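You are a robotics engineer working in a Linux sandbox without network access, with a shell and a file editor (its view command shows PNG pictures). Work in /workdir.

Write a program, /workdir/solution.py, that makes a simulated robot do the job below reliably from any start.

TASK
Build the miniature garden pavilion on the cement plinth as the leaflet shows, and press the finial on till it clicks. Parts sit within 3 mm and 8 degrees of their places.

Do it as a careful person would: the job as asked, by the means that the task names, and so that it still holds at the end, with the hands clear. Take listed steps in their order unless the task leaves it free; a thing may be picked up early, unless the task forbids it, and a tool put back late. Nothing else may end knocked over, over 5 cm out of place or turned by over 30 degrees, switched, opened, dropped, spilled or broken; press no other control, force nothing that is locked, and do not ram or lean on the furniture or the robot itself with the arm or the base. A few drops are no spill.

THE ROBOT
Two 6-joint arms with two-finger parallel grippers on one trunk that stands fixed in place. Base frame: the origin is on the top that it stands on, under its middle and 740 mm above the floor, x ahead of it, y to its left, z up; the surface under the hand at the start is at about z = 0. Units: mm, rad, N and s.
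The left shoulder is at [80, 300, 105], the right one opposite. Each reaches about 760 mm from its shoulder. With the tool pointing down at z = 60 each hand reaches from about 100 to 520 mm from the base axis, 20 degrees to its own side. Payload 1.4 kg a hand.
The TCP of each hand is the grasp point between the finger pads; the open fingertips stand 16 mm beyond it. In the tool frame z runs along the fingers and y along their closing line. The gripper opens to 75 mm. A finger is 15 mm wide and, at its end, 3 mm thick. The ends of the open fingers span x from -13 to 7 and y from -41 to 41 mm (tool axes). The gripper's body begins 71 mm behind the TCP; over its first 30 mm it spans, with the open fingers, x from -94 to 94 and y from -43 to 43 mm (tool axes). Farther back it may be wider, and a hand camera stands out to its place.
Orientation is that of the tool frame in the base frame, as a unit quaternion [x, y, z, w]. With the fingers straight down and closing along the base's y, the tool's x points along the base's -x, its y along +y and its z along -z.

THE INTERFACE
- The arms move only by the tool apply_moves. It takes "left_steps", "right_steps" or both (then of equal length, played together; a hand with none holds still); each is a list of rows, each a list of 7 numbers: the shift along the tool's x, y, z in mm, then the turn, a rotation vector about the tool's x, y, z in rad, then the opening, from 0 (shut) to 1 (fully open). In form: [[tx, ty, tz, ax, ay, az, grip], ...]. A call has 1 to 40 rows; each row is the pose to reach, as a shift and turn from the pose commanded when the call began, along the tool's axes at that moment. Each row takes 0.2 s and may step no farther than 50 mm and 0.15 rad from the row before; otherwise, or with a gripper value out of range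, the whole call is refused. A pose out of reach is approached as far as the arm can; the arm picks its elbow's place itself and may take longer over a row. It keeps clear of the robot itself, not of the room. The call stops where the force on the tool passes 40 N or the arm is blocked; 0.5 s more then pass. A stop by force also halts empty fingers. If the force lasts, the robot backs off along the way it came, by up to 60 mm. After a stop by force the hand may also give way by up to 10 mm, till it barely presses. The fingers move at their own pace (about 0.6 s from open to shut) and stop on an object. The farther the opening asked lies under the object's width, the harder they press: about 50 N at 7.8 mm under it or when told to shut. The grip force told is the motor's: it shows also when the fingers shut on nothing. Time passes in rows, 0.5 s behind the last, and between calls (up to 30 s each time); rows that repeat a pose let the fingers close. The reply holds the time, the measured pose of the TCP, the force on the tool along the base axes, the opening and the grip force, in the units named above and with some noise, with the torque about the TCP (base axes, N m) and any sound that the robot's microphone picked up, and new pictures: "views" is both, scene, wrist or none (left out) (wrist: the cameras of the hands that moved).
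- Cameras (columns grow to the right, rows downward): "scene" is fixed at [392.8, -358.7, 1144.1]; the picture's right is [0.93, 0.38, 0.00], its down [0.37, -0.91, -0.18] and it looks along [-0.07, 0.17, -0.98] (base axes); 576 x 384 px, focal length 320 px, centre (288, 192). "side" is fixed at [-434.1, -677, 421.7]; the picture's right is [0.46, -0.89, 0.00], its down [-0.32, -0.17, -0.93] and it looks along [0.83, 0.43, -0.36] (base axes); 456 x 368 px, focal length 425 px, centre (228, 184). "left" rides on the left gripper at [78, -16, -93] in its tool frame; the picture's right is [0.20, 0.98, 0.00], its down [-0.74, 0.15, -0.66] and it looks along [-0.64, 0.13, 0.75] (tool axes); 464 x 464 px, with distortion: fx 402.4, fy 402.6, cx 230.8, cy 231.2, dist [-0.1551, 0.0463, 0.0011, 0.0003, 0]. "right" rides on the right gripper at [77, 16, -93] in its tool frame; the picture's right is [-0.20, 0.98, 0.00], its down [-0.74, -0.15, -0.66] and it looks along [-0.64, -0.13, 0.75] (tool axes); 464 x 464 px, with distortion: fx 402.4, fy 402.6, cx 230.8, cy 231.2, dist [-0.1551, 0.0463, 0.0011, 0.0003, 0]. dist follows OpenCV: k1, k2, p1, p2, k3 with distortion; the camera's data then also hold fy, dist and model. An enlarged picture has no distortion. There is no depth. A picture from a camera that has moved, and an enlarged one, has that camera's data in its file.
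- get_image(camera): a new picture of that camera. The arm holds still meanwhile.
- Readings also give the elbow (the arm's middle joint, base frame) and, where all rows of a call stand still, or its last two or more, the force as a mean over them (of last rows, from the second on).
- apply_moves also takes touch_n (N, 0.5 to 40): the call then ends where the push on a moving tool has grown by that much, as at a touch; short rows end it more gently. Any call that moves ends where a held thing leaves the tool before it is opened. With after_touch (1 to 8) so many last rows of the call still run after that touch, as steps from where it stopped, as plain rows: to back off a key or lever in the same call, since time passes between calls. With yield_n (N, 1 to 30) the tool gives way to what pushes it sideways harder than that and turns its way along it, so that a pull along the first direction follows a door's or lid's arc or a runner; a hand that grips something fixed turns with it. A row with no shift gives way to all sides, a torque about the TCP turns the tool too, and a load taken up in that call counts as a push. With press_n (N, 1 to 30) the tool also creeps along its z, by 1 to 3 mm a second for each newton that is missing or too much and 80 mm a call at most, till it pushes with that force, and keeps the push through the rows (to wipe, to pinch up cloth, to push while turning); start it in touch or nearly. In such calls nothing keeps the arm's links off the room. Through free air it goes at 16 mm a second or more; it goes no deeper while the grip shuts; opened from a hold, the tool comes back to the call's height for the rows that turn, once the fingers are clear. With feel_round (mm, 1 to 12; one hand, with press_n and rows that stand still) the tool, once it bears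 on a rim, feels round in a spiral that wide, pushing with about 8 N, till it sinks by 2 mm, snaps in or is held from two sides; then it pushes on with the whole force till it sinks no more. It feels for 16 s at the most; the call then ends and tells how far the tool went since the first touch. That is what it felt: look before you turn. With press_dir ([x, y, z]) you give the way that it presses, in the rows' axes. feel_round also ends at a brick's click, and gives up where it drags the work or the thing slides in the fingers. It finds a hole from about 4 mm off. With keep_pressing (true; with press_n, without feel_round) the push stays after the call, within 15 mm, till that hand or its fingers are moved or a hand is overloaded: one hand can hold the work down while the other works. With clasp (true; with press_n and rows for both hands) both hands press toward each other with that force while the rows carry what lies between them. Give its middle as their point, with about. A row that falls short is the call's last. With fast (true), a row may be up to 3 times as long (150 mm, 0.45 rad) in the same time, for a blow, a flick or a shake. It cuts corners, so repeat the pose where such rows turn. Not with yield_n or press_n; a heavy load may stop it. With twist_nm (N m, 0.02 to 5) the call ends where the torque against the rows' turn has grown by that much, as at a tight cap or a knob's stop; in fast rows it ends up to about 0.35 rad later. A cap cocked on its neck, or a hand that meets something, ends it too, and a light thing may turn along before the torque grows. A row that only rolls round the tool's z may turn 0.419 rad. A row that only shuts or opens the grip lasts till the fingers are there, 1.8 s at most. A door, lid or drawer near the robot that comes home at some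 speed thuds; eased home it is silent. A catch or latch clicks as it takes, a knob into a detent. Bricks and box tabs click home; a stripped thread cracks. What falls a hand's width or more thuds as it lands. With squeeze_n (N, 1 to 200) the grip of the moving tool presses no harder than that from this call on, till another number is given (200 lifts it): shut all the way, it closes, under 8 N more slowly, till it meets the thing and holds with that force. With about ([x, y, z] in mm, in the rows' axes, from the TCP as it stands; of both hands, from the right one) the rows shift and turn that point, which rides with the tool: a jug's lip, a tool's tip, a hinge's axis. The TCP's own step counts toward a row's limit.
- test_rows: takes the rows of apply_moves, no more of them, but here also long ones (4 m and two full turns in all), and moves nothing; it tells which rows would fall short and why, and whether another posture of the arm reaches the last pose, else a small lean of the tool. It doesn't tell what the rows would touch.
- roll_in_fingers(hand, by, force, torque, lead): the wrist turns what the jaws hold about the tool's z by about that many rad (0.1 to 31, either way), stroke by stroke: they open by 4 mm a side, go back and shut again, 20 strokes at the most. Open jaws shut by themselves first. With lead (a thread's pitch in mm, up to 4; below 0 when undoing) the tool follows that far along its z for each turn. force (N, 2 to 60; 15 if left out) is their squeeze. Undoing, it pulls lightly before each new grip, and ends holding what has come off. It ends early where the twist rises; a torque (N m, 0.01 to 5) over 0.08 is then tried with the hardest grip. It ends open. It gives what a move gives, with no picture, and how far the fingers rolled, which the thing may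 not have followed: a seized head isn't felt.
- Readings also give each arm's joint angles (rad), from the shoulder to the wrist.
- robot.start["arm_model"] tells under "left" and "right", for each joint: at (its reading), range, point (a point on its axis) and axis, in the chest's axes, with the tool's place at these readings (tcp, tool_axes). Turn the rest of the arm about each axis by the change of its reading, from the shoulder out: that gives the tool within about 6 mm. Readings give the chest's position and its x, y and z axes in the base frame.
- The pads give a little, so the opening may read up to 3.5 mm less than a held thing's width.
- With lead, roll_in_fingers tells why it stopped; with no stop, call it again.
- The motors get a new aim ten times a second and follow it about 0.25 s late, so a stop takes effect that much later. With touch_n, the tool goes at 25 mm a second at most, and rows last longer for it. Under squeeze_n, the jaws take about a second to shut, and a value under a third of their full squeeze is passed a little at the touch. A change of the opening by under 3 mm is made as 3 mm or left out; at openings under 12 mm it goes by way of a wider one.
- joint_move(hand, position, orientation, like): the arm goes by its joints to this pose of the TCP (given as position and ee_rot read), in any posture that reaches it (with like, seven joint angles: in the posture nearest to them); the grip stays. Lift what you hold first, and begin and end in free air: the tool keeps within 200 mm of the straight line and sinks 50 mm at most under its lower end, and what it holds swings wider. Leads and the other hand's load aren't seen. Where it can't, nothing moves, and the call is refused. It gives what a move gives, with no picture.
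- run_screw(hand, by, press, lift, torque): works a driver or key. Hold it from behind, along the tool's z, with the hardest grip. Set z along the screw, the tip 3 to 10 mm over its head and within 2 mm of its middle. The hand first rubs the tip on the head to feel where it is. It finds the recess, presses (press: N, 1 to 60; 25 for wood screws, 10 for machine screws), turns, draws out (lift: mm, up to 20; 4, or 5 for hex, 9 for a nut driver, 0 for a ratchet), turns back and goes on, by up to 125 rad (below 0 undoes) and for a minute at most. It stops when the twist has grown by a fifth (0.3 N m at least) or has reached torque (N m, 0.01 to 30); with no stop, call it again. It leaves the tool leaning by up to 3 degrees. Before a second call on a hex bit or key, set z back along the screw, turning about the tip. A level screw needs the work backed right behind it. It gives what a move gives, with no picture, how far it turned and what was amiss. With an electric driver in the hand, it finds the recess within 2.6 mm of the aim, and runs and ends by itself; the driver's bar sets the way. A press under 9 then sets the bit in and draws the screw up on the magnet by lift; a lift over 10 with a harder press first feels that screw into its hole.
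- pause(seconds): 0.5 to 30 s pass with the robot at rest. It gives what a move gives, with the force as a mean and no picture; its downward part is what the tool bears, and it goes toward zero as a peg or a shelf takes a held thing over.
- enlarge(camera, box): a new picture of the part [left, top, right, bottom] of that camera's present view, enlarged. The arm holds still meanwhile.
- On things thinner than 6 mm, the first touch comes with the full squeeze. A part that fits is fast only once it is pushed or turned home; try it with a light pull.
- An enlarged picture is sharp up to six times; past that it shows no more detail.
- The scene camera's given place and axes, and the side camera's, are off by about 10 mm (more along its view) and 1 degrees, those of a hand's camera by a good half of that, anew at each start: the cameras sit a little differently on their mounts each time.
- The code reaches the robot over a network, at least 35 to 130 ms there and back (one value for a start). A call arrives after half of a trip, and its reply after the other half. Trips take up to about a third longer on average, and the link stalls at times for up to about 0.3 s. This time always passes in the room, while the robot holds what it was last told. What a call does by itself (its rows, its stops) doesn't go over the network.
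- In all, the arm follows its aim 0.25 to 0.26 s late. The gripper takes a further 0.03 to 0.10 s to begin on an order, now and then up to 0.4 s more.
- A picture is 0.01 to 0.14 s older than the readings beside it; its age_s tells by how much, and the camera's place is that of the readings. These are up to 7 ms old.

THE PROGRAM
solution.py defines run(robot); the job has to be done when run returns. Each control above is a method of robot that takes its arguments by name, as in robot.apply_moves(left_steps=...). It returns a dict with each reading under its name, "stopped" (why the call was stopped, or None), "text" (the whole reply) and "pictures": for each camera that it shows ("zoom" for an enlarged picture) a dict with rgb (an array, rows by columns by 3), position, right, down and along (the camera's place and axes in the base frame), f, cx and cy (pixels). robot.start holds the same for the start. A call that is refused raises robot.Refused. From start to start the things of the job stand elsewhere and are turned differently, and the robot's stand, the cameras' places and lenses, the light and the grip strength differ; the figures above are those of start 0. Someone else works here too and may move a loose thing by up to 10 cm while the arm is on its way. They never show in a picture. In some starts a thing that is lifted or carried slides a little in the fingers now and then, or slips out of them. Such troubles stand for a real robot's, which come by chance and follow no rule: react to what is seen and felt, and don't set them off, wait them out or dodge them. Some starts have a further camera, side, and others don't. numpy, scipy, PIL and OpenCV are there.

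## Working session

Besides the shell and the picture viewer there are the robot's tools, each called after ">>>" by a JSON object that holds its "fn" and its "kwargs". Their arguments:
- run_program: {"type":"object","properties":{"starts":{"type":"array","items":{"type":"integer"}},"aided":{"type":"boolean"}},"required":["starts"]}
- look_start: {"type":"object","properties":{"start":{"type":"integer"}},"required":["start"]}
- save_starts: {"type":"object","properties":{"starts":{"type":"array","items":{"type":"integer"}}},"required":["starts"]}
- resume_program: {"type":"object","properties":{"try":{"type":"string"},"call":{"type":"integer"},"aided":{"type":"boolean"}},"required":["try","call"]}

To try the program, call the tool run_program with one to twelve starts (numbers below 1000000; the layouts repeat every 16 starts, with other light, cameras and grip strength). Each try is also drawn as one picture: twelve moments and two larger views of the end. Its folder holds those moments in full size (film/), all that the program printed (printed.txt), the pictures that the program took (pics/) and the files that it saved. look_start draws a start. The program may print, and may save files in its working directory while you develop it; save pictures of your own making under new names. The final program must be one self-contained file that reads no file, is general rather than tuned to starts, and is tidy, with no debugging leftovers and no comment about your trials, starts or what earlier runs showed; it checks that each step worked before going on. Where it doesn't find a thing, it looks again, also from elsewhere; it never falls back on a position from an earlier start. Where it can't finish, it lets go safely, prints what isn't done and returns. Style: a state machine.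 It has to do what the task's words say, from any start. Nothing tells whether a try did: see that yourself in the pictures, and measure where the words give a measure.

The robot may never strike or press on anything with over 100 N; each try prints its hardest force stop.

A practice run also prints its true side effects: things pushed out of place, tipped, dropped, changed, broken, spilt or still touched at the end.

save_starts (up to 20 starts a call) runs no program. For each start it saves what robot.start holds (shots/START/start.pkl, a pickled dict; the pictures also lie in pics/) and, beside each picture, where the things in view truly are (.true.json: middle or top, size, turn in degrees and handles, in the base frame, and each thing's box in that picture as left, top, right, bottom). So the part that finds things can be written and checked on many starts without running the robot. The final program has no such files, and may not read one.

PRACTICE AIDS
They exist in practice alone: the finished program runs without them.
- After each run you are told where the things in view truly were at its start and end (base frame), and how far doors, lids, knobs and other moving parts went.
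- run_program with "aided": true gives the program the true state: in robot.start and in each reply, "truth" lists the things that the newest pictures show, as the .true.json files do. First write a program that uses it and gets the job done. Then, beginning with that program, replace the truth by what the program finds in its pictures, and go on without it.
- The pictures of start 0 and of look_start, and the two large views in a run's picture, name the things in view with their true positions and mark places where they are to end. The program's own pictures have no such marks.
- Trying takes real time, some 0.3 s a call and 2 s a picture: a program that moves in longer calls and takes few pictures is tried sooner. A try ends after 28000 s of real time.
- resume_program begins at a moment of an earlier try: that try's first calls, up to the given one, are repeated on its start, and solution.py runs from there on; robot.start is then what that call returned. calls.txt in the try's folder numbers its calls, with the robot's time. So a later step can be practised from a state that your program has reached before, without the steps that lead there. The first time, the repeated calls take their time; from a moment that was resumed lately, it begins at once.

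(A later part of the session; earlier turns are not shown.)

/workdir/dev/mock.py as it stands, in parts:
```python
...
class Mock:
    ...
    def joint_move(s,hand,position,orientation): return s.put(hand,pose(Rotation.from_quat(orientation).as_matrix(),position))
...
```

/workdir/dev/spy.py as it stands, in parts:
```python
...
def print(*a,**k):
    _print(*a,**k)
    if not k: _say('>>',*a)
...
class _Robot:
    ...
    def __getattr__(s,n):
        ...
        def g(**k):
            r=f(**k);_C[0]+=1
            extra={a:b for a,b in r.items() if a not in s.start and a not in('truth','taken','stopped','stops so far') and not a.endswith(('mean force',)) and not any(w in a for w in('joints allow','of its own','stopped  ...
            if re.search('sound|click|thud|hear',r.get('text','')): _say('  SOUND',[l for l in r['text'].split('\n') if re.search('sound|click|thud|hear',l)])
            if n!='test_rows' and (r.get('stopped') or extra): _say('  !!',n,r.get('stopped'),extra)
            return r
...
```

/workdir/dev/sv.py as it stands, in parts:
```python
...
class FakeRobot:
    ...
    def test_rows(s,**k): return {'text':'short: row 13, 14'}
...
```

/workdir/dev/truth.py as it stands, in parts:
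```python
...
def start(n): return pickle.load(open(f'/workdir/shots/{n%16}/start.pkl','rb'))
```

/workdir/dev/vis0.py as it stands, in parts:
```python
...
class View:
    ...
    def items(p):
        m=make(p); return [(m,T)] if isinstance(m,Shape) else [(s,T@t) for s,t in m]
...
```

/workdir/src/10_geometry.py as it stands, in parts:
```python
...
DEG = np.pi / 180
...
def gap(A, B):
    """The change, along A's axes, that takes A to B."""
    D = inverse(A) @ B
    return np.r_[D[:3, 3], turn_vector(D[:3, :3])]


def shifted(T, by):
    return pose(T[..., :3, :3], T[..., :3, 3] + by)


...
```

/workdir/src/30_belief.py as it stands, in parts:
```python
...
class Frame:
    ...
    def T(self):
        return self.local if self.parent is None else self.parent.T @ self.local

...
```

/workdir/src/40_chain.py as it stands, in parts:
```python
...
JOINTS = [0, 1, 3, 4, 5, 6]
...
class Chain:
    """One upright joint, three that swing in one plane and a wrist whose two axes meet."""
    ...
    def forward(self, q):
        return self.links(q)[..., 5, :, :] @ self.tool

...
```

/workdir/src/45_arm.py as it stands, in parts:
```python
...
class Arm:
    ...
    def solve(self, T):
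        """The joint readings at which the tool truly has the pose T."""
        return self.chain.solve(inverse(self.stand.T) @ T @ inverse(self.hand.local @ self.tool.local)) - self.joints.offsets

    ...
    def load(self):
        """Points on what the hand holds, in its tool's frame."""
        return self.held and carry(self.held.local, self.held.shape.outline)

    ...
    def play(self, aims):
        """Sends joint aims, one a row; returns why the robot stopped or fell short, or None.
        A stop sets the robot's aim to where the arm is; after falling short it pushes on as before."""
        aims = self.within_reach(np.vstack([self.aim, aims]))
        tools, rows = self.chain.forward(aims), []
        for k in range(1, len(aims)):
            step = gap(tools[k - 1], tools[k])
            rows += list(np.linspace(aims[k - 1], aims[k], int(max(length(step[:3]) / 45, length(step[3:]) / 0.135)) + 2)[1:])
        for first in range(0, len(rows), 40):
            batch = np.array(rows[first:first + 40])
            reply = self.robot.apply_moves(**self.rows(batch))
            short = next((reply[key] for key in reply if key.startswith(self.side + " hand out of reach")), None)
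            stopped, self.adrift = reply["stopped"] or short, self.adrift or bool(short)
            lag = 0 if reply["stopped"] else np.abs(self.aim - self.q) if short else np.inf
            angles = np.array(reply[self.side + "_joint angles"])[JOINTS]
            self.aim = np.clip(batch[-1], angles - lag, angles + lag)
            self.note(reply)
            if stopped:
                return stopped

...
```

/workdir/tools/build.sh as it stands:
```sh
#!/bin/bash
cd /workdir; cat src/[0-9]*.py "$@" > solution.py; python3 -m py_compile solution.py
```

View /workdir/view/m.png

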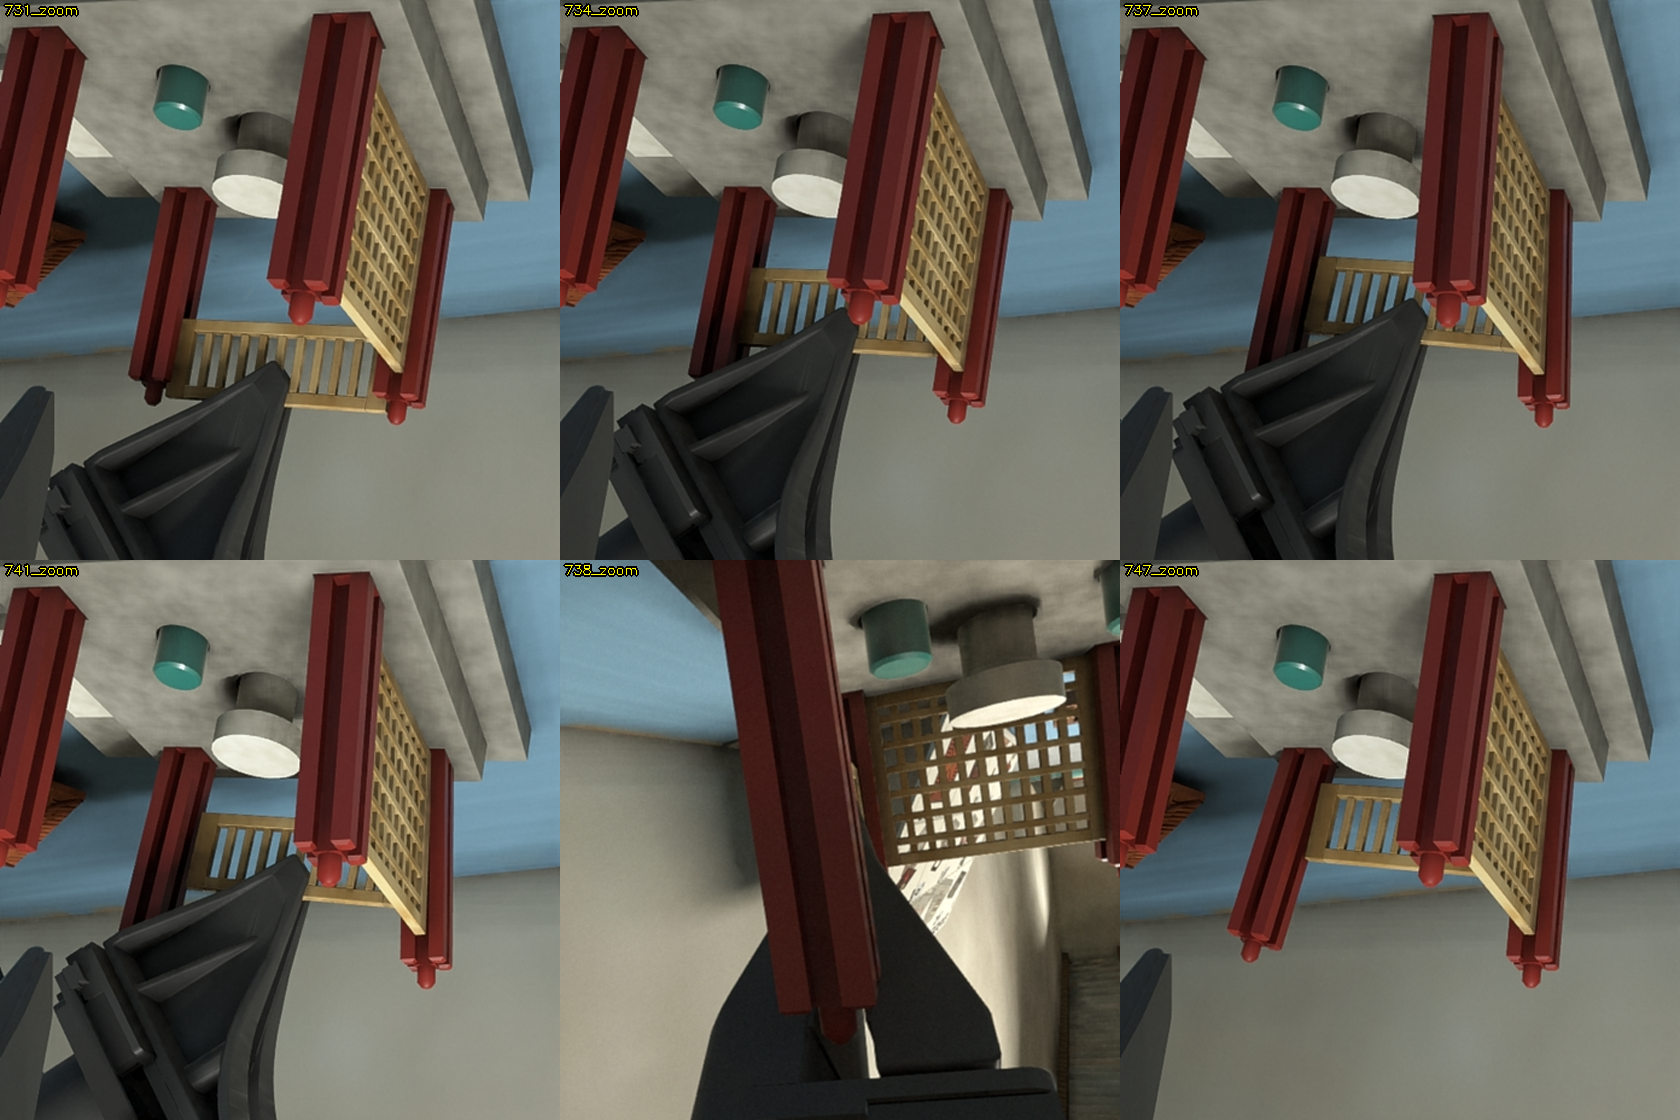

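View /workdir/runs/063_start190/film.png

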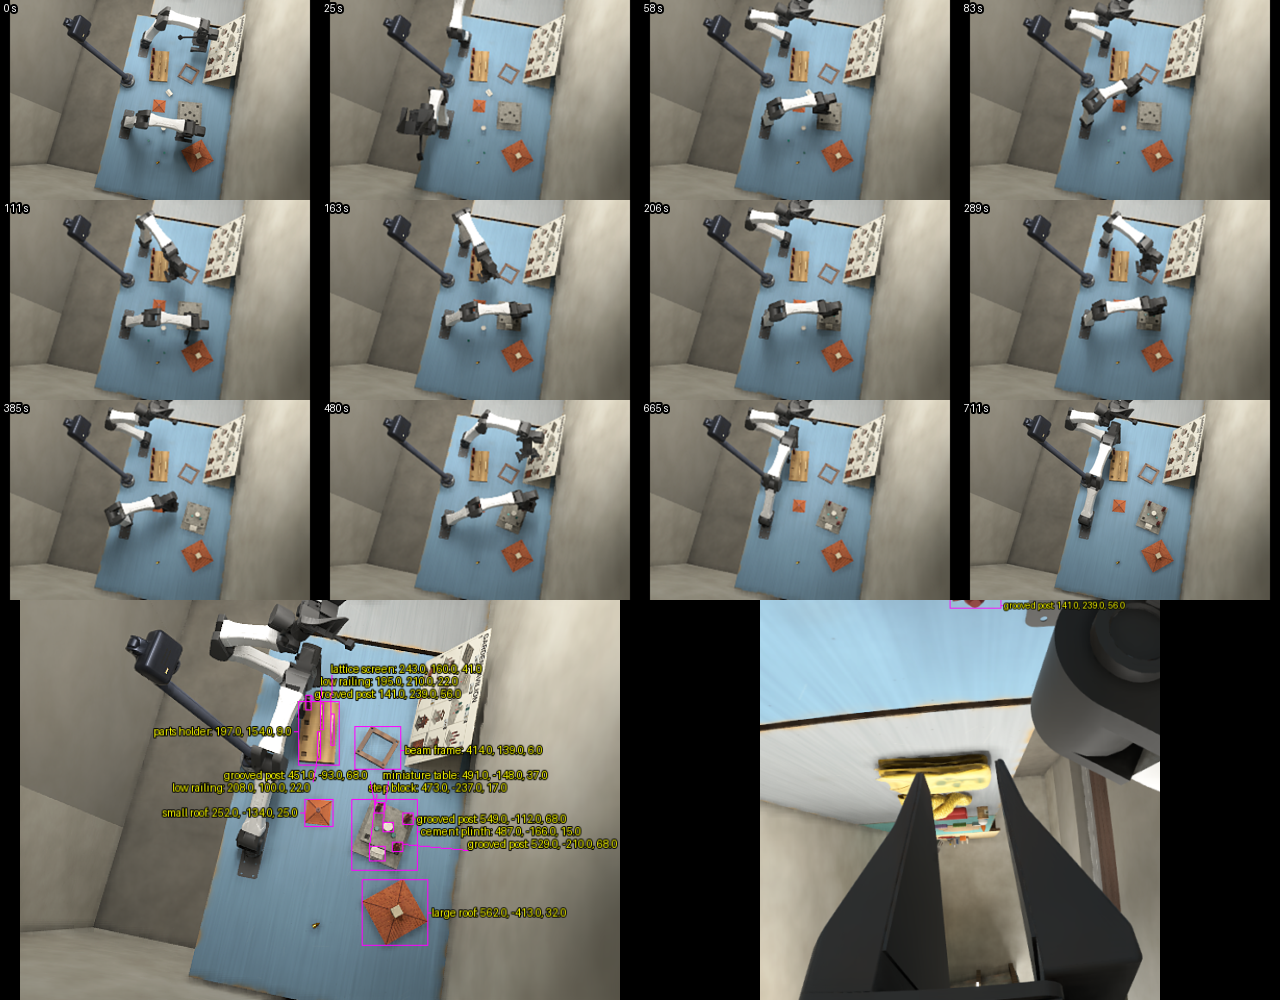

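```bash
cd /workdir && tail -75 runs/063_start190/calls.txt | head -0; awk '$2>560' runs/063_start190/calls.txt | tr '\n' ';' | sed 's/apply_moves/M/g; s/enlarge/e/g; s/ s / /g; s/test_rows/t/g' | cut -c1-3000; echo; cat dev/spy.py | head -120; ls runs | grep -E "start(14|30|46|62|78|94|110|126|142|158|174)$"
```

```text
609 560.6 M;610 560.7 e;611 560.9 e;612 562.2 M;613 563.6 M;614 566.4 M;615 566.5 e;616 566.9 e;617 568.0 t;618 568.1 t;619 568.3 t;620 568.4 t;621 568.4 t;622 568.5 t;623 568.6 t;624 568.7 t;625 568.8 t;626 568.9 t;627 569.0 t;628 569.2 t;629 569.3 t;630 569.4 t;631 569.5 t;632 569.5 t;633 569.6 t;634 569.7 t;635 569.8 t;636 569.9 t;637 570.0 t;638 570.1 t;639 570.2 t;640 570.3 t;641 570.3 t;642 570.4 t;643 570.5 t;644 570.6 t;645 570.7 t;646 570.8 t;647 570.9 t;648 571.0 t;649 571.1 t;650 571.2 t;651 571.2 t;652 571.3 t;653 571.4 t;654 577.3 M;655 578.7 M;656 583.9 M;657 584.0 e;658 585.9 M;659 586.0 e;660 589.1 M;661 589.2 e;662 592.4 M;663 592.5 e;664 596.0 M;665 596.1 e;666 599.5 M;667 599.6 e;668 600.6 M;669 602.0 M;670 604.4 M;671 604.5 e;672 610.8 M;673 610.9 e;674 612.9 M;675 612.9 e;676 619.1 M;677 619.2 e;678 619.5 e;679 619.9 e;680 623.6 M;681 623.7 e;682 624.1 e;683 627.6 M;684 627.7 e;685 628.1 e;686 631.6 M;687 631.6 e;688 632.0 e;689 635.5 M;690 635.6 e;691 636.1 e;692 637.9 M;693 638.0 e;694 638.4 e;695 641.1 M;696 641.2 e;697 641.8 e;698 643.1 M;699 644.5 M;700 647.0 M;701 647.0 e;702 647.5 e;703 648.1 t;704 648.2 t;705 648.3 t;706 648.4 t;707 648.5 t;708 648.6 t;709 648.6 t;710 648.8 t;711 648.8 t;712 648.9 t;713 649.0 t;714 649.1 t;715 650.0 t;716 650.1 t;717 650.2 t;718 650.3 t;719 650.4 t;720 650.4 t;721 656.5 M;722 657.6 M;723 663.6 M;724 663.7 e;725 665.1 M;726 666.1 M;727 667.3 M;728 668.6 M;729 669.6 M;730 670.5 M;731 671.5 M;732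 672.3 M;733 673.3 M;734 674.2 M;735 675.2 M;736 676.0 M;737 677.0 M;738 678.1 M;739 679.1 M;740 680.0 M;741 681.0 M;742 682.1 M;743 683.3 M;744 684.3 M;745 685.3 M;746 686.2 M;747 687.2 M;748 688.2 M;749 689.2 M;750 690.3 M;751 691.3 M;752 692.5 M;753 693.5 M;754 694.6 M;755 695.4 M;756 696.5 M;757 697.2 M;758 698.3 M;759 699.1 M;760 700.2 M;761 701.0 M;762 702.1 M;763 702.9 M;764 704.1 M;765 704.9 M;766 705.8 M;767 706.5 M;768 707.5 M;769 708.2 M;770 709.1 M;771 709.9 M;772 710.8 M;



# ---- development only: logs, overlays, checkpoints ----
import re,pickle,time,traceback,os,glob
_LOG=open('dev.txt','w');_N=[0];_T0=time.time();_SEEN=[];_U=[0];_C=[0];_LAST=[None];_SIGHTS=[]
def _say(*a): __import__("builtins").print(f'{time.time()-_T0:4.0f}',*a,file=_LOG,flush=True)
def _rss(): return f'rss {__import__("resource").getrusage(0).ru_maxrss//1024}'
def _r(v,n=1): return ' '.join(f'{x:.{n}f}' for x in np.ravel(v)).join('()')
def _g(d): return _r(np.r_[d[:3],d[3:]/DEG])
def _wrap(cls,name,after=None,before=None):
    if not hasattr(cls,name): return
    f=getattr(cls,name)
    def g(s,*a,**k):
        c=before(s,*a,**k) if before else None
        r=f(s,*a,**k)
        if after: after(s,r,c,*a,**k)
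        return r
    g.__name__=name;setattr(cls,name,g)
def _flush():
    if not _SEEN: return
    v=_SEEN[0][0].view;k=1.5 if v.size[0]<500 else 1;im=cv2.resize(v.rgb[:,:,::-1].copy(),None,fx=k,fy=k,interpolation=cv2.INTER_CUBIC)
    for s,col in _SEEN:
        s=Sight(s.view,s.shape,s.T,s.covariance,s.beside,s.before)
        if s.sample(3/k):
            p=np.clip(np.round((s.pixels()+.5)*k-.5),0,np.array(im.shape[1::-1])-1).astype(int);im[p[:,1],p[:,0]]=col
    cv2.imwrite(f'v{v.n:03d}.jpg',im,[1,88]);_SEEN.clear()
def _mark(s,col):
    if _SEEN and _SEEN[0][0].view is not s.view: _flush()
    _SEEN.append((s,col))
def _vinit(s,r,c,*a):
    _N[0]+=1;s.n=_N[0]
    if _KEEP and s.size[0]<600: cv2.imwrite(f'r{s.n:03d}.jpg',s.rgb[:,:,::-1],[1,97,cv2.IMWRITE_JPEG_SAMPLING_FACTOR,cv2.IMWRITE_JPEG_SAMPLING_FACTOR_444])
_KEEP=True
_wrap(View,'__init__',_vinit)
def _pic(a,v,c,*x,**k):
    d=gap(a.chain.forward(c),a.chain.forward(a.q))
    if length(d[:3])>.8: _say('     picture moved',_g(d))
    v.arm=dict(side=a.side,q=a.q,aim=a.aim,held=a.held and a.held.kind.name,mount=a.told_mount,F=a.reply[a.side+'_contact_force'],gap=a.gap)
_wrap(Arm,'picture',_pic,lambda a,*x,**k:a.q)
def _srch(s,r,c,*a): _LAST[0]=s
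_wrap(Sight,'search',_srch)
def _note(name,s,ok): _SIGHTS.append(dict(name=name,ok=ok,n=s.view.n,f=s.view.f,centre=s.view.centre,T=s.T,expected=s.expected,cov=s.covariance,beside=list(s.beside),before=list(s.before),merit=s.merit,camera=s.view.camera.T,info=s.information,pull=s.pull,arm=getattr(s.view,'arm',None)))
def _took(w,r,c,f,s):
    name=getattr(getattr(f,'kind',0),'name','fingers');_note(name,s,True)
    _mark(s,(0,255,0));_say(f'    v{s.view.n}',name,f'm{s.merit:.2f} n{len(s.points)} s{s.strain:.0f}',_g(gap(s.expected,s.T)))
_wrap(World,'take_in',_took)
def _obs(w,r,c,t,v,*a):
    if r is not True and _LAST[0] is not c: s=_LAST[0];_note(t.kind.name,s,False);_mark(s,(255,0,255));_say(f'    v{v.n}',t.kind.name,r,f'm{s.merit:.2f} n{len(s.points)}',_r(s.shares(t.kind.colour),2))
_wrap(World,'observe',_obs,lambda w,t,v,*a:_LAST[0])
_wrap(World,'find',lambda w,r,c,t,v,*a,**k:_say('   find',t.kind.name,r,_r(t.middle) if r else '',f'yaw {yaw_of(t.T)/DEG:.0f} lean {lean_of(t.T)/DEG:.0f}' if r else ''))
def _registry():
    R={}
    for n,k in globals().items():
        if isinstance(k,Kind):
            R[n]=k;R[n+'.shape']=k.shape
            for i,g in enumerate(grasps_of(k)): R[f'{n}.g{i}']=g
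        elif isinstance(k,Colour): R[n]=k
    for i,g in enumerate(BULB_GRASPS): R[f'bulb{i}']=g
    for i,p in enumerate(p for s in LEAFLET_STEPS for p in s): R[f'place{i}']=p
    return R
_REG=_registry();_IDS={id(v):k for k,v in _REG.items()}
class _P(pickle.Pickler):
    def persistent_id(s,o):
        if isinstance(o,_Robot): return 'robot'
        if isinstance(o,View): return 'none'
        if isinstance(o,type) and o.__module__==Job.__module__: return 'class:'+o.__name__
        return _IDS.get(id(o))
    def reducer_override(s,o):
        if not isinstance(o,type) and type(o).__module__==Job.__module__ and hasattr(o,'__dict__') and not callable(o):
            import copyreg
            return copyreg._reconstructor,(type(o),object,None),{k:({a:b for a,b in v.items() if a!='pictures'} if k=='reply' else v) for k,v in o.__dict__.items()}
        return NotImplemented
class _Un(pickle.Unpickler):
    def persistent_load(s,p): return s.robot if p=='robot' else None if p=='none' else globals()[p[6:]] if p.startswith('class:') else _REG.get(p)
def _state(n):
    def f(s,*a):
        _say(f'[{n}] t={max(x.reply["t"] for x in s.world.arms):.0f} call={_C[0]}',_rss())
        if n in _STATES:
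            with open(f'ck{_C[0]:04d}_{n}.pkl','wb') as o: _P(o).dump((s,_N[0],s.robot.first,s.world.top()))
    return f
_STATES='trace fold_arms survey sweep calibrate choose pick bring set_down check press recover put_away report hook pull judge_plinth'.split()
for _n in _STATES: _wrap(Job,_n,None,_state(_n))
def _chosen(s,r,c):
    e=s.errand
    if e and r.__name__ in('pick','bring','set_down'): _say('  errand',e.part.kind.name,e.arm.side,'tilt',e.grasp.tilt,'hold',_r(carry(e.grasp.T,PAD)),'cost',round(e.cost,1),'drop',e.drop,'place',_r(e.place.T[:3,3]) if e.place else None)
_wrap(Job,'choose',_chosen)
def _jp(s,r,c):
    e=s.errand
    if s.origin is not None: _say('  plinth',_g(gap(s.origin,s.world.plinth.T@PLINTH_MIDDLE)),'goal',s.stand is not None and _g(gap(s.origin,s.stand)),e and (e.arm.side,_r(e.socket),_r(e.way@s.origin[:3,:3]),round(lean_of(e.pick)/DEG)))
_wrap(Job,'judge_plinth',_jp)
_wrap(Job,'post_watcher',lambda s,r,c:_say('  watcher',s.watcher and _r(s.watcher.camera.T[:3,3]-s.errand.part.middle,0),'own',_r(s.errand.arm.camera.T[:3,3]-s.errand.part.middle,0)))
_wrap(Arm,'lean',lambda a,r,c,p,f:_say('     lean',_r(f),'lag',_r((a.aim-a.q)/DEG),'tool',_r(a.tool.T[:3,3]),_F(a)))
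_wrap(Arm,'strive',lambda a,r,c,g:_say('     strive',_r(a.tool_at(g)[:3,3]-a.tool.T[:3,3]),_F(a)))
_print=print
def print(*a,**k):
    _print(*a,**k)
    if not k: _say('>>',*a)
_wrap(Job,'calibrate',lambda s,r,c:_say('  offsets',_r(s.errand.arm.joints.terms/DEG,2),'stand',_g(gap(np.eye(4),s.errand.arm.stand.local)),'hand',_g(gap(np.eye(4),s.errand.arm.hand.local)),'mount',_g(gap(s.errand.arm.told_mount,s.errand.arm.camera.local))))
def _F(arm): return 'F'+_r(arm.reply[arm.side+'_contact_force'])
def _where(n): return lambda s,r,c:_say(f'  {n} ->{r.__name__} call={_C[0]}',_g(gap(s.over_rim(0),s.errand.part.T)),_F(s.errand.arm),f'runups {_U[0]-c} aim {_r(s.aim.offset@s.over_rim(0)[:2,:2])}' if n=='hover' else '')
for _n in 'hover dip seek sink'.split(): _wrap(Job,_n,_where(_n),lambda s:_U[0])
def _ru(a,r,c,goal,*x): _U[0]+=1;_say('     runup',_r((a.q-goal)/DEG,2),_r(a.tool.T[:3,3]-a.tool_at(goal)[:3,3]))
_wrap(Arm,'run_up',_ru)
_wrap(Job,'reach',lambda s,r,c:_say('  around',_g(s.pad_offset()),'runups',_U[0]-c),lambda s:_U[0])
_wrap(Job,'check',lambda s,r,c:_say('  checked',_g(gap(s.errand.place.T,s.errand.part.local)),'at',_r(s.errand.part.middle)))
_wrap(Arm,'grip',lambda a,r,c,o,*x:_say('  grip',o,a.gap))
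class _Robot:
    def __init__(s,r): s.r=r;s.start=r.start;s.first=r.start;s.Refused=r.Refused
    def __getattr__(s,n):
        f=getattr(s.r,n)
        def g(**k):
            r=f(**k);_C[0]+=1
            extra={a:b for a,b in r.items() if a not in s.start and a not in('truth','taken','stopped','stops so far') and not a.endswith(('mean force',)) and not any(w in a for w in('joints allow','of its own','stopped in'))}
            if re.search('sound|click|thud|hear',r.get('text','')): _say('  SOUND',[l for l in r['text'].split('\n') if re.search('sound|click|thud|hear',l)])
            if n!='test_rows' and (r.get('stopped') or extra): _say('  !!',n,r.get('stopped'),extra)
            return r
        return g
def _dump():
    for s in _SIGHTS:
        for k in 'beside','before': s[k]=[(_IDS.get(id(a)) or (a.solids if isinstance(a,Shape) else (a.centres,a.radius)),T,h) for a,T,h in s[k]]
014_start30
030_start62
034_start62
036_start78
039_start94
042_start126
050_start142
055_start174
056_start174
```

```bash
cd /workdir && for d in 036_start78 039_start94 042_start126 050_start142 055_start174 056_start174; do echo $d; grep -E "errand grooved|>> .*:" runs/$d/dev.txt | cut -c1-170 | head -9; done; ls runs/055_start174 | grep ck | tr '\n' ' ' | cut -c1-1500; sed -n 120,160p dev/spy.py; cat dev/ck.py | head -40; sed -n 1,60p src/40_chain.py
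```

```text
036_start78
  59 >> reach: the step block is not under the fingers
  96 >> Not put in place: step block, drum stool, drum stool, miniature table, grooved post, grooved post, grooved post, grooved post, lattice screen, low railing, low ra
039_start94
 328   errand grooved post right tilt 30 hold (0.0 0.0 58.0) cost 8.5 drop 0 place (50.0 50.0 18.0)
 377   errand grooved post right tilt 20 hold (0.0 0.0 58.0) cost 8.2 drop 0 place (50.0 -50.0 18.0)
 424   errand grooved post right tilt 30 hold (0.0 0.0 58.0) cost 8.4 drop 0 place (-50.0 50.0 18.0)
 487   errand grooved post left tilt -30 hold (0.0 0.0 42.0) cost 14.3 drop 0.0 place None
 500   errand grooved post right tilt 20 hold (0.0 0.0 76.0) cost 7.9 drop 0 place (-50.0 -50.0 18.0)
042_start126
1156   errand grooved post right tilt 30 hold (0.0 0.0 58.0) cost 8.5 drop 0 place (50.0 50.0 18.0)
1254   errand grooved post right tilt 20 hold (0.0 0.0 76.0) cost 8.2 drop 0 place (50.0 -50.0 18.0)
1349   errand grooved post right tilt 30 hold (0.0 0.0 58.0) cost 8.4 drop 0 place (-50.0 50.0 18.0)
1437   errand grooved post right tilt 30 hold (0.0 0.0 58.0) cost 12.1 drop 0 place (-50.0 -50.0 18.0)
1445 >> reach: the right arm was stopped: row 3 (row 3: the arm would meet the other arm; short by 4.0 mm and 0.0 rad)
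1471   errand grooved post right tilt 40 hold (0.0 0.0 58.0) cost 14.0 drop 0 place (-50.0 -50.0 18.0)
050_start142
 464   errand grooved post right tilt 30 hold (0.0 0.0 58.0) cost 8.5 drop 0 place (50.0 50.0 18.0)
 514   errand grooved post right tilt 20 hold (0.0 0.0 76.0) cost 8.2 drop 0 place (50.0 -50.0 18.0)
 556   errand grooved post right tilt 30 hold (0.0 0.0 58.0) cost 8.4 drop 0 place (-50.0 50.0 18.0)
 610   errand grooved post right tilt 30 hold (0.0 0.0 58.0) cost 11.7 drop 0 place (-50.0 -50.0 18.0)
 614 >> pick: the right arm was stopped: row 24 (row 24: the arm would meet the other arm; short by 18.0 mm and 0.07 rad)
 635   errand grooved post right tilt 40 hold (0.0 0.0 58.0) cost 13.3 drop 0 place (-50.0 -50.0 18.0)
055_start174
 221 >> bring: the right arm was stopped: the held thing left the tool
 362 >> pick: the miniature table is not where it was
 407 >> pick: the miniature table is not where it was
 429 >> pick: the miniature table is not where it was
 455 >> pick: the miniature table is not where it was
 479 >> pick: the miniature table is not where it was
 507 >> pick: the miniature table is not where it was
 537 >> pick: the miniature table is not where it was
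 566 >> pick: the miniature table is not where it was
056_start174
 384   errand grooved post right tilt 30 hold (0.0 0.0 58.0) cost 8.5 drop 0 place (50.0 50.0 18.0)
 429 >> Not put in place: grooved post, grooved post, grooved post, lattice screen, low railing, low railing, beam frame, large roof, small roof, finial
ck0000_fold_arms.pkl ck0005_survey.pkl ck0022_calibrate.pkl ck0022_choose.pkl ck0039_choose.pkl ck0039_pick.pkl ck0050_bring.pkl ck0071_check.pkl ck0073_choose.pkl ck0085_pick.pkl ck0099_bring.pkl ck0131_check.pkl ck0133_choose.pkl ck0145_pick.pkl ck0157_bring.pkl ck0180_check.pkl ck0182_choose.pkl ck0186_pick.pkl ck0200_bring.pkl ck0203_recover.pkl ck0206_trace.pkl ck0215_survey.pkl ck0283_choose.pkl ck0291_choose.pkl ck0291_pick.pkl ck0294_recover.pkl ck0296_survey.pkl ck0308_calibrate.pkl ck0308_choose.pkl ck0328_choose.pkl ck0328_pick.pkl ck0331_recover.pkl ck0333_survey.pkl ck0345_choose.pkl ck0345_pick.pkl ck0349_recover.pkl ck0351_survey.pkl ck0362_choose.pkl ck0362_pick.pkl ck0366_recover.pkl ck0369_survey.pkl ck0380_choose.pkl ck0380_pick.pkl ck0384_recover.pkl ck0386_survey.pkl ck0397_choose.pkl ck0397_pick.pkl ck0401_recover.pkl ck0403_survey.pkl ck0414_choose.pkl ck0414_pick.pkl ck0418_recover.pkl ck0420_survey.pkl ck0431_choose.pkl ck0431_pick.pkl ck0435_recover.pkl ck0437_put_away.pkl ck0438_report.pkl 
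        for k in 'beside','before': s[k]=[(_IDS.get(id(a)) or (a.solids if isinstance(a,Shape) else (a.centres,a.radius)),T,h) for a,T,h in s[k]]
    pickle.dump(_SIGHTS,open('sights.pkl','wb'))
def _resumed(robot):
    """The job of the checkpoint named in /workdir/resume.txt, and the state to go on with."""
    def when(name):
        u=_Un(open(name,'rb'));u.robot=robot;return abs(max(a.reply['t'] for a in u.load()[0].world.arms)-robot.start['t'])
    name=min(open('/workdir/resume.txt').read().split(),key=when);u=_Un(open(name,'rb'));u.robot=robot
    job,_N[0],robot.first,top=u.load();robot.start=robot.first;_C[0]=int(name.split('ck')[-1][:4]);state=name.split('ck')[-1][5:-4]
    job.world.top=lambda:top;_IDS[id(job.world.top)]='none'
    for a in job.world.arms: a.__dict__.setdefault("angles",a.q)
    new=Job(robot)
    for a,b in [(job.world.scene,new.world.scene)]+[(a.camera,b.camera) for a,b in zip(job.world.arms,new.world.arms)]: a.cast=b.cast
    for a,b in [(job,new),(job.world,new.world),*zip(job.world.arms,new.world.arms)]:
        for k,v in b.__dict__.items(): a.__dict__.setdefault(k,v)
    return job,state
def run(robot):
    spy=_Robot(robot)
    if robot.start['t']>0:
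        job,state=_resumed(spy)
        job.fold_arms=(lambda:_probe(job)) if '_probe' in globals() else getattr(job,state);_IDS[id(job.fold_arms)]='none'
    else: job=Job(spy);pickle.dump({k:v for k,v in robot.start.items() if k!='pictures'},open('start.pkl','wb'))
    try: job.run()
    except Exception: _say(traceback.format_exc());raise
    finally: _flush();_dump();_say('END',_C[0],'calls',job.tries,'tries',_rss())
_wrap(Search,'polish',lambda s,r,c,b:_say(f'     polish {b[0]:.0f}/{b[1]:.2f} > {r[0]:.0f}/{r[1]:.2f}',_r(carry(r[2],s.part.shape.middle))))
def _sought(s,r,c,**k):
    p=s.part;_say('   search',p.kind.name,r,'views',[v.view.n for v in s.shots],_r(p.middle),f'yaw {yaw_of(p.T)/DEG:.0f} lean {lean_of(p.T)/DEG:.0f}','astray' if p.astray else '')
    if r:
        for g in s.sights(p.T,np.eye(6)): _mark(g,(0,255,255))
_wrap(Search,'succeeds',_sought)
from core import *
import os,types,re
def load(path):
    """offline: the job of a checkpoint"""
    src=open('/workdir/dev/spy.py').read().replace("open('dev.txt','w')","sys.stdout")
    import core
    g=vars(core)
    if '_Un' not in g: exec(src,g);g['_KEEP']=False
    path=glob.glob('/workdir/runs/'+path+'*')[0]
    robot=types.SimpleNamespace(Refused=KeyError)
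    u=g['_Un'](open(path,'rb'));u.robot=robot
    job,n,first,top=u.load();robot.start=robot.first=first;job.world.top=lambda:top
    for c in [job.world.scene]+[a.camera for a in job.world.arms]: c.__dict__.setdefault('cast',np.zeros(2))
    for a in job.world.arms: a.__dict__.setdefault('adrift',False);a.__dict__.setdefault('angles',a.q)
    job.world.__dict__.setdefault('snug',False)
    return job


# ----------------------------------------------------------------------------
# The arm's build: its joints, and the room that it and its gripper take up.
# ----------------------------------------------------------------------------

JOINTS = [0, 1, 3, 4, 5, 6]
SHOULDER, ELBOW = 1, 2
FULL_GAP, PICK_PLAY, PUT_PLAY, CLEAR = 75.0, 22, 11, 26
PAD, PALM = np.array([(0.0, 0.0, 12.0), (0.0, 0.0, -70.0)])


def tool_axes(heading, tilt):
    """Fingers down with the camera behind, then tilted forward, then turned to this heading."""
    return spin(Z, heading) @ spin(-Y, tilt) @ np.diag([-1.0, 1.0, -1.0])


class Chain:
    """One upright joint, three that swing in one plane and a wrist whose two axes meet."""

    def __init__(self, start, side):
        model = start["arm_model"][side]
        self.limits = np.array(model["range"])[JOINTS]
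        self.limits[0] = np.clip(self.limits[0], -115 * DEG, 115 * DEG)
        self.points = np.array(model["point"])[JOINTS] + start["chest position"]
        self.axes = np.array([unit(a) for a in np.array(model["axis"])[JOINTS]])
        zero = self.links(-np.array(model["at"])[JOINTS])
        tool = zero[5] @ pose(np.array(model["tool_axes"]).T, np.array(model["tcp"]) + start["chest position"])
        self.axes = np.array([T[:3, :3] @ a for T, a in zip(zero, self.axes)]).round()
        self.points = np.array([carry(T, p) for T, p in zip(zero, self.points)])
        self.points[:, 1] = self.points[0, 1]
        self.points[3:, 0], self.points[4:, 2] = self.points[3:6:2, 0].mean(), self.points[4:, 2].mean()
        self.tool = pose(tool[:3, :3].round(), tool[:3, 3])
        self.base, self.wrist = self.points[0], carry(inverse(self.tool), self.points[5])
        forearm = self.points[3] - self.points[2]
        self.crook = np.arctan2(forearm[0], forearm[2])

    def links(self, q):
        """How each link has moved from where it is with all joints at zero."""
        moved = [np.eye(4)]
        for k, (axis, point) in enumerate(zip(self.axes, self.points)):
            R = spin(axis, q[..., k])
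            moved.append(moved[-1] @ pose(R, point - R @ point))
        return np.stack(moved[1:], -3)

    def forward(self, q):
        return self.links(q)[..., 5, :, :] @ self.tool

    def jacobian(self, q, point=None):
        """The shift and turn of the TCP, or of another point, for each joint and along the base's axes."""
        links = self.links(q)
        axes = np.einsum("kij,kj->ki", links[:, :3, :3], self.axes)
        points = np.einsum("kij,kj->ki", links[:, :3, :3], self.points) + links[:, :3, 3]
        point = (links[5] @ self.tool)[:3, 3] if point is None else point
        return np.vstack([np.cross(axes, point - points).T, axes.T])

    def weight(self, q):
        """About what torque the arm's own weight puts on each joint, in N m."""
        links, P = self.links(q), self.points
        masses = [(1, (P[1] + P[2]) / 2, 1.3), (2, (P[2] + P[3]) / 2, 1.1), (3, P[4], 0.45), (4, P[5], 0.4), (5, carry(self.tool, -90 * Z), 0.7)]
```

```bash
cd /workdir && cat > dev/p64.py <<'E'


# ---- development only ----
def run(robot):
    s=robot.start
    print({k:v for k,v in s.items() if k not in('pictures','arm_model','text')})
    import pickle
    first=pickle.load(open('/workdir/shots/190/start.pkl','rb'))
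    first={**s,'arm_model':first['arm_model'],'chest position':first['chest position']}
    ch={side:Chain(first,side) for side in('left','right')}
    q={side:np.array(s[side+'_joint angles'])[JOINTS] for side in ch}
    print(q['left']/DEG,q['right']/DEG)
    def test(side,aims,frm):
        o=ch[side].forward(frm)
        t=robot.test_rows(**{side+'_steps':[[*gap(o,T).tolist(),.5] for T in ch[side].forward(np.array(aims))]})['text']
        return t[:330]
    R=ch['right'];T=R.forward(q['right']);print(T[:3,3])
    def probes():
        for name,v in dict(up=Z,down=-Z,x=X,mx=-X,y=Y,my=-Y).items():
            print(' ',name,test('right',R.solve(shifted(T,v*np.array([5,10,20,40,80])[:,None])),q['right']))
    probes()
    for g in ([0,-56,100,-52,90,0],[0,-20,60,-20,90,0],[60,-20,100,-20,90,0],[80,10,60,-20,90,0]):
        g=np.array(g)*DEG;L=ch['left'].forward(g)
        try:
            r=robot.joint_move(hand='left',position=L[:3,3].tolist(),like=np.insert(g,2,0).tolist(),orientation=Rotation.from_matrix(L[:3,:3]).as_quat().tolist())
            print('left at',np.array(r['left_joint angles'])[JOINTS]/DEG);probes()
        except robot.Refused as e: print('refused',e)
E
tools/build.sh dev/p64.py
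```

```text
(no output)
```

>>> {"fn": "save_starts", "kwargs": {"starts": [190]}}

```text
shots/190: start.pkl, pics/000_scene.true.json, pics/000_right.true.json, pics/000_left.true.json, pics/000_side.true.json
```

>>> {"fn": "resume_program", "kwargs": {"try": "063_start190", "call": 725}}

```text
start 190: the program crashed; ended at 665 s after 0 calls; force stops 0; side effects: none; picture: runs/065_start190/film.png
truly, at the start (base frame, mm): cement plinth middle [469.0, -163.0, 15.0], turned 6.0 degrees; step block middle [303.0, -31.0, 10.0], turned -43.0 degrees; miniature table middle [312.0, -281.0, 19.0], turned 58.0 degrees; drum stool middle [230.0, -381.0, 13.0], turned 0.0 degrees; drum stool middle [347.0, -437.0, 13.0], turned 9.0 degrees; grooved post middle [141.0, 237.0, 56.0], turned -83.0 degrees; grooved post middle [149.0, 178.0, 56.0], turned -83.0 degrees; grooved post middle [156.0, 118.0, 56.0], turned -83.0 degrees; grooved post middle [163.0, 59.0, 56.0], turned -83.0 degrees; low railing middle [195.0, 209.0, 22.0], turned -83.0 degrees; low railing middle [209.0, 99.0, 22.0], turned -83.0 degrees; lattice screen middle [244.0, 159.0, 41.0], turned -83.0 degrees; beam frame middle [414.0, 139.0, 6.0], turned 70.0 degrees; large roof middle [562.0, -413.0, 32.0], turned -51.0 degrees; small roof middle [252.0, -134.0, 25.0], turned 5.0 degrees; leaflet middle [625.0, 294.0, 133.0], turned -93.0 degrees
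truly, at the end (base frame, mm): cement plinth middle [487.0, -166.0, 15.0], turned -12.0 degrees; step block middle [473.0, -237.0, 17.0], turned -12.0 degrees; miniature table middle [491.0, -148.0, 37.0], turned 68.0 degrees; drum stool middle [458.0, -159.0, 31.0], turned 56.0 degrees; drum stool middle [516.0, -171.0, 31.0], turned 33.0 degrees; grooved post middle [141.0, 239.0, 56.0], turned -83.0 degrees; grooved post middle [451.0, -93.0, 68.0], turned 168.0 degrees; grooved post middle [529.0, -210.0, 68.0], turned 169.0 degrees; grooved post middle [549.0, -112.0, 68.0], turned 169.0 degrees; low railing middle [195.0, 210.0, 22.0], turned -83.0 degrees; low railing middle [208.0, 100.0, 22.0], turned -83.0 degrees; lattice screen middle [243.0, 160.0, 41.0], turned -83.0 degrees; beam frame middle [414.0, 139.0, 6.0], turned 70.0 degrees; large roof middle [562.0, -413.0, 32.0], turned -51.0 degrees; small roof middle [252.0, -134.0, 25.0], turned 5.0 degrees; parts holder middle [197.0, 154.0, 9.0], turned -83.0 degrees
74, 0.0, 0.74, 1.033, 1.384, -0.22], 'right_elbow': [95.1, -105.1, 300.0], 'right hand out of reach, approached as far as the arm can': 'row 3 (row 3: the arm would meet the other arm; short by 12.0 mm and 0.017 rad)', "right joints allow a turn about the tool's z of": [2.269, 0.0], 'chest position': [-0.1, -0.0, 104.9], 'chest axes': [[1.0, 0.0, 0.0], [0.0, 1.0, 0.0], [0.0, 0.0, 1.0]]}
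[-1.14591559e-01 -5.62071597e+01  1.40374660e+02 -5.24829340e+01
  9.00116696e+01  1.14591559e-01] [ 79.92761242  42.39887684  42.39887684  59.18654024  79.29735885
 -12.60507149]
[133.61560139 237.8609427  163.16036201]
  r = _umath_linalg.det(a, signature=signature)
Traceback (most recent call last):
  File "solution.py", line 2717, in run
    probes()
    ~~~~~~^^
  File "solution.py", line 2716, in probes
    print(' ',name,test('right',R.solve(shifted(T,v*np.array([5,10,20,40,80])[:,None])),q['right']))
                   ~~~~^^^^^^^^^^^^^^^^^^^^^^^^^^^^^^^^^^^^^^^^^^^^^^^^^^^^^^^^^^^^^^^^^^^^^^^^^^^^
  File "solution.py", line 2711, in test
    t=robot.test_rows(**{side+'_steps':[[*gap(o,T).tolist(),.5] for T in ch[side].forward(np.array(aims))]})['text']
                                          ~~~^^^^^
  File "solution.py", line 77, in gap
    return np.r_[D[:3, 3], turn_vector(D[:3, :3])]
                           ~~~~~~~~~~~^^^^^^^^^^^
  File "solution.py", line 37, in turn_vector
    return Rotation.from_matrix(R).as_rotvec()
           ~~~~~~~~~~~~~~~~~~~~^^^
  File "scipy/spatial/transform/_rotation.pyx", line 1159, in scipy.spatial.transform._rotation.Rotation.from_matrix
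numpy.linalg.LinAlgError: SVD did not converge
```

```bash
cd /workdir && sed -i 's/        o=ch\[side\].forward(frm)/        o=ch[side].forward(frm);aims=aims[np.isfinite(aims).all(1)]\n        if not len(aims): return None/; s/^    print({k:v for k,v in s.items.*$//' dev/p64.py && tools/build.sh dev/p64.py
```

```text
(no output)
```

>>> {"fn": "resume_program", "kwargs": {"try": "063_start190", "call": 725}}

```text
start 190: the program ran to its end; ended at 669 s after 22 calls; force stops 0; side effects: none; picture: runs/066_start190/film.png
truly, at the start (base frame, mm): cement plinth middle [469.0, -163.0, 15.0], turned 6.0 degrees; step block middle [303.0, -31.0, 10.0], turned -43.0 degrees; miniature table middle [312.0, -281.0, 19.0], turned 58.0 degrees; drum stool middle [230.0, -381.0, 13.0], turned 0.0 degrees; drum stool middle [347.0, -437.0, 13.0], turned 9.0 degrees; grooved post middle [141.0, 237.0, 56.0], turned -83.0 degrees; grooved post middle [149.0, 178.0, 56.0], turned -83.0 degrees; grooved post middle [156.0, 118.0, 56.0], turned -83.0 degrees; grooved post middle [163.0, 59.0, 56.0], turned -83.0 degrees; low railing middle [195.0, 209.0, 22.0], turned -83.0 degrees; low railing middle [209.0, 99.0, 22.0], turned -83.0 degrees; lattice screen middle [244.0, 159.0, 41.0], turned -83.0 degrees; beam frame middle [414.0, 139.0, 6.0], turned 70.0 degrees; large roof middle [562.0, -413.0, 32.0], turned -51.0 degrees; small roof middle [252.0, -134.0, 25.0], turned 5.0 degrees; leaflet middle [625.0, 294.0, 133.0], turned -93.0 degrees
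truly, at the end (base frame, mm): cement plinth middle [487.0, -166.0, 15.0], turned -12.0 degrees; step block middle [473.0, -237.0, 17.0], turned -12.0 degrees; miniature table middle [491.0, -148.0, 37.0], turned 68.0 degrees; grooved post middle [141.0, 239.0, 56.0], turned -83.0 degrees; grooved post middle [451.0, -93.0, 68.0], turned 168.0 degrees; grooved post middle [529.0, -210.0, 68.0], turned 169.0 degrees; grooved post middle [549.0, -112.0, 68.0], turned 169.0 degrees; low railing middle [195.0, 210.0, 22.0], turned -83.0 degrees; low railing middle [208.0, 100.0, 22.0], turned -83.0 degrees; lattice screen middle [243.0, 160.0, 41.0], turned -83.0 degrees; beam frame middle [414.0, 139.0, 6.0], turned 70.0 degrees; large roof middle [562.0, -413.0, 32.0], turned -51.0 degrees; small roof middle [252.0, -134.0, 25.0], turned 5.0 degrees; parts holder middle [197.0, 154.0, 9.0], turned -83.0 degrees
[-1.14591559e-01 -5.62071597e+01  1.40374660e+02 -5.24829340e+01
  9.00116696e+01  1.14591559e-01] [ 79.92761242  42.39887684  42.39887684  59.18654024  79.29735885
 -12.60507149]
[133.61560139 237.8609427  163.16036201]
  up every row is in reach
  down every row is in reach
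  x every row is in reach
  mx right hand would fall short: row 1, 2, 3, 4, 5 (row 1: the arm would meet the other arm; short by 5.0 mm and 0.0 rad; no clear posture reaches the last pose from here; it does with the tool turned by [0.017, -0.209, -0.157] rad about the base axes)
  y right hand would fall short: row 1, 2 (row 1: the arm would meet the other arm; short by 4.0 mm and 0.0 rad; no clear posture reaches the last pose from here; it does with the tool turned by [0.175, 0.175, 0.105] rad about the base axes)
  my every row is in reach
left at [  0.2864789  -56.32175126  99.92383947 -52.88400449  90.18355695
  -0.80214091]
  up every row is in reach
  down every row is in reach
  x every row is in reach
  mx every row is in reach
  y every row is in reach
  my every row is in reach
left at [ -0.2864789  -19.3086777   62.28051233 -21.88698777  90.12626117
   0.51566202]
  up every row is in reach
  down every row is in reach
  x every row is in reach
  mx right hand would fall short: row 5 (row 5: the arm would meet the other arm; short by 40.0 mm and 0.0 rad; no clear posture reaches the last pose from here; it does with the tool turned by [0.175, 0.175, 0.105] rad about the base axes)
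  y every row is in reach
  my every row is in reach
refused it found no way there; nothing moved
refused it found no way there; nothing moved
```

```bash
cd /workdir && cat runs/066_start190/printed.txt | cut -c1-330
```

```text
[-1.14591559e-01 -5.62071597e+01  1.40374660e+02 -5.24829340e+01
  9.00116696e+01  1.14591559e-01] [ 79.92761242  42.39887684  42.39887684  59.18654024  79.29735885
 -12.60507149]
[133.61560139 237.8609427  163.16036201]
  up every row is in reach
  down every row is in reach
  x every row is in reach
  mx right hand would fall short: row 1, 2, 3, 4, 5 (row 1: the arm would meet the other arm; short by 5.0 mm and 0.0 rad; no clear posture reaches the last pose from here; it does with the tool turned by [0.017, -0.209, -0.157] rad about the base axes)
  y right hand would fall short: row 1, 2 (row 1: the arm would meet the other arm; short by 4.0 mm and 0.0 rad; no clear posture reaches the last pose from here; it does with the tool turned by [0.175, 0.175, 0.105] rad about the base axes)
  my every row is in reach
left at [  0.2864789  -56.32175126  99.92383947 -52.88400449  90.18355695
  -0.80214091]
  up every row is in reach
  down every row is in reach
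  x every row is in reach
  mx every row is in reach
  y every row is in reach
  my every row is in reach
left at [ -0.2864789  -19.3086777   62.28051233 -21.88698777  90.12626117
   0.51566202]
  up every row is in reach
  down every row is in reach
  x every row is in reach
  mx right hand would fall short: row 5 (row 5: the arm would meet the other arm; short by 40.0 mm and 0.0 rad; no clear posture reaches the last pose from here; it does with the tool turned by [0.175, 0.175, 0.105] rad about the base axes)
  y every row is in reach
  my every row is in reach
refused it found no way there; nothing moved
refused it found no way there; nothing moved
```

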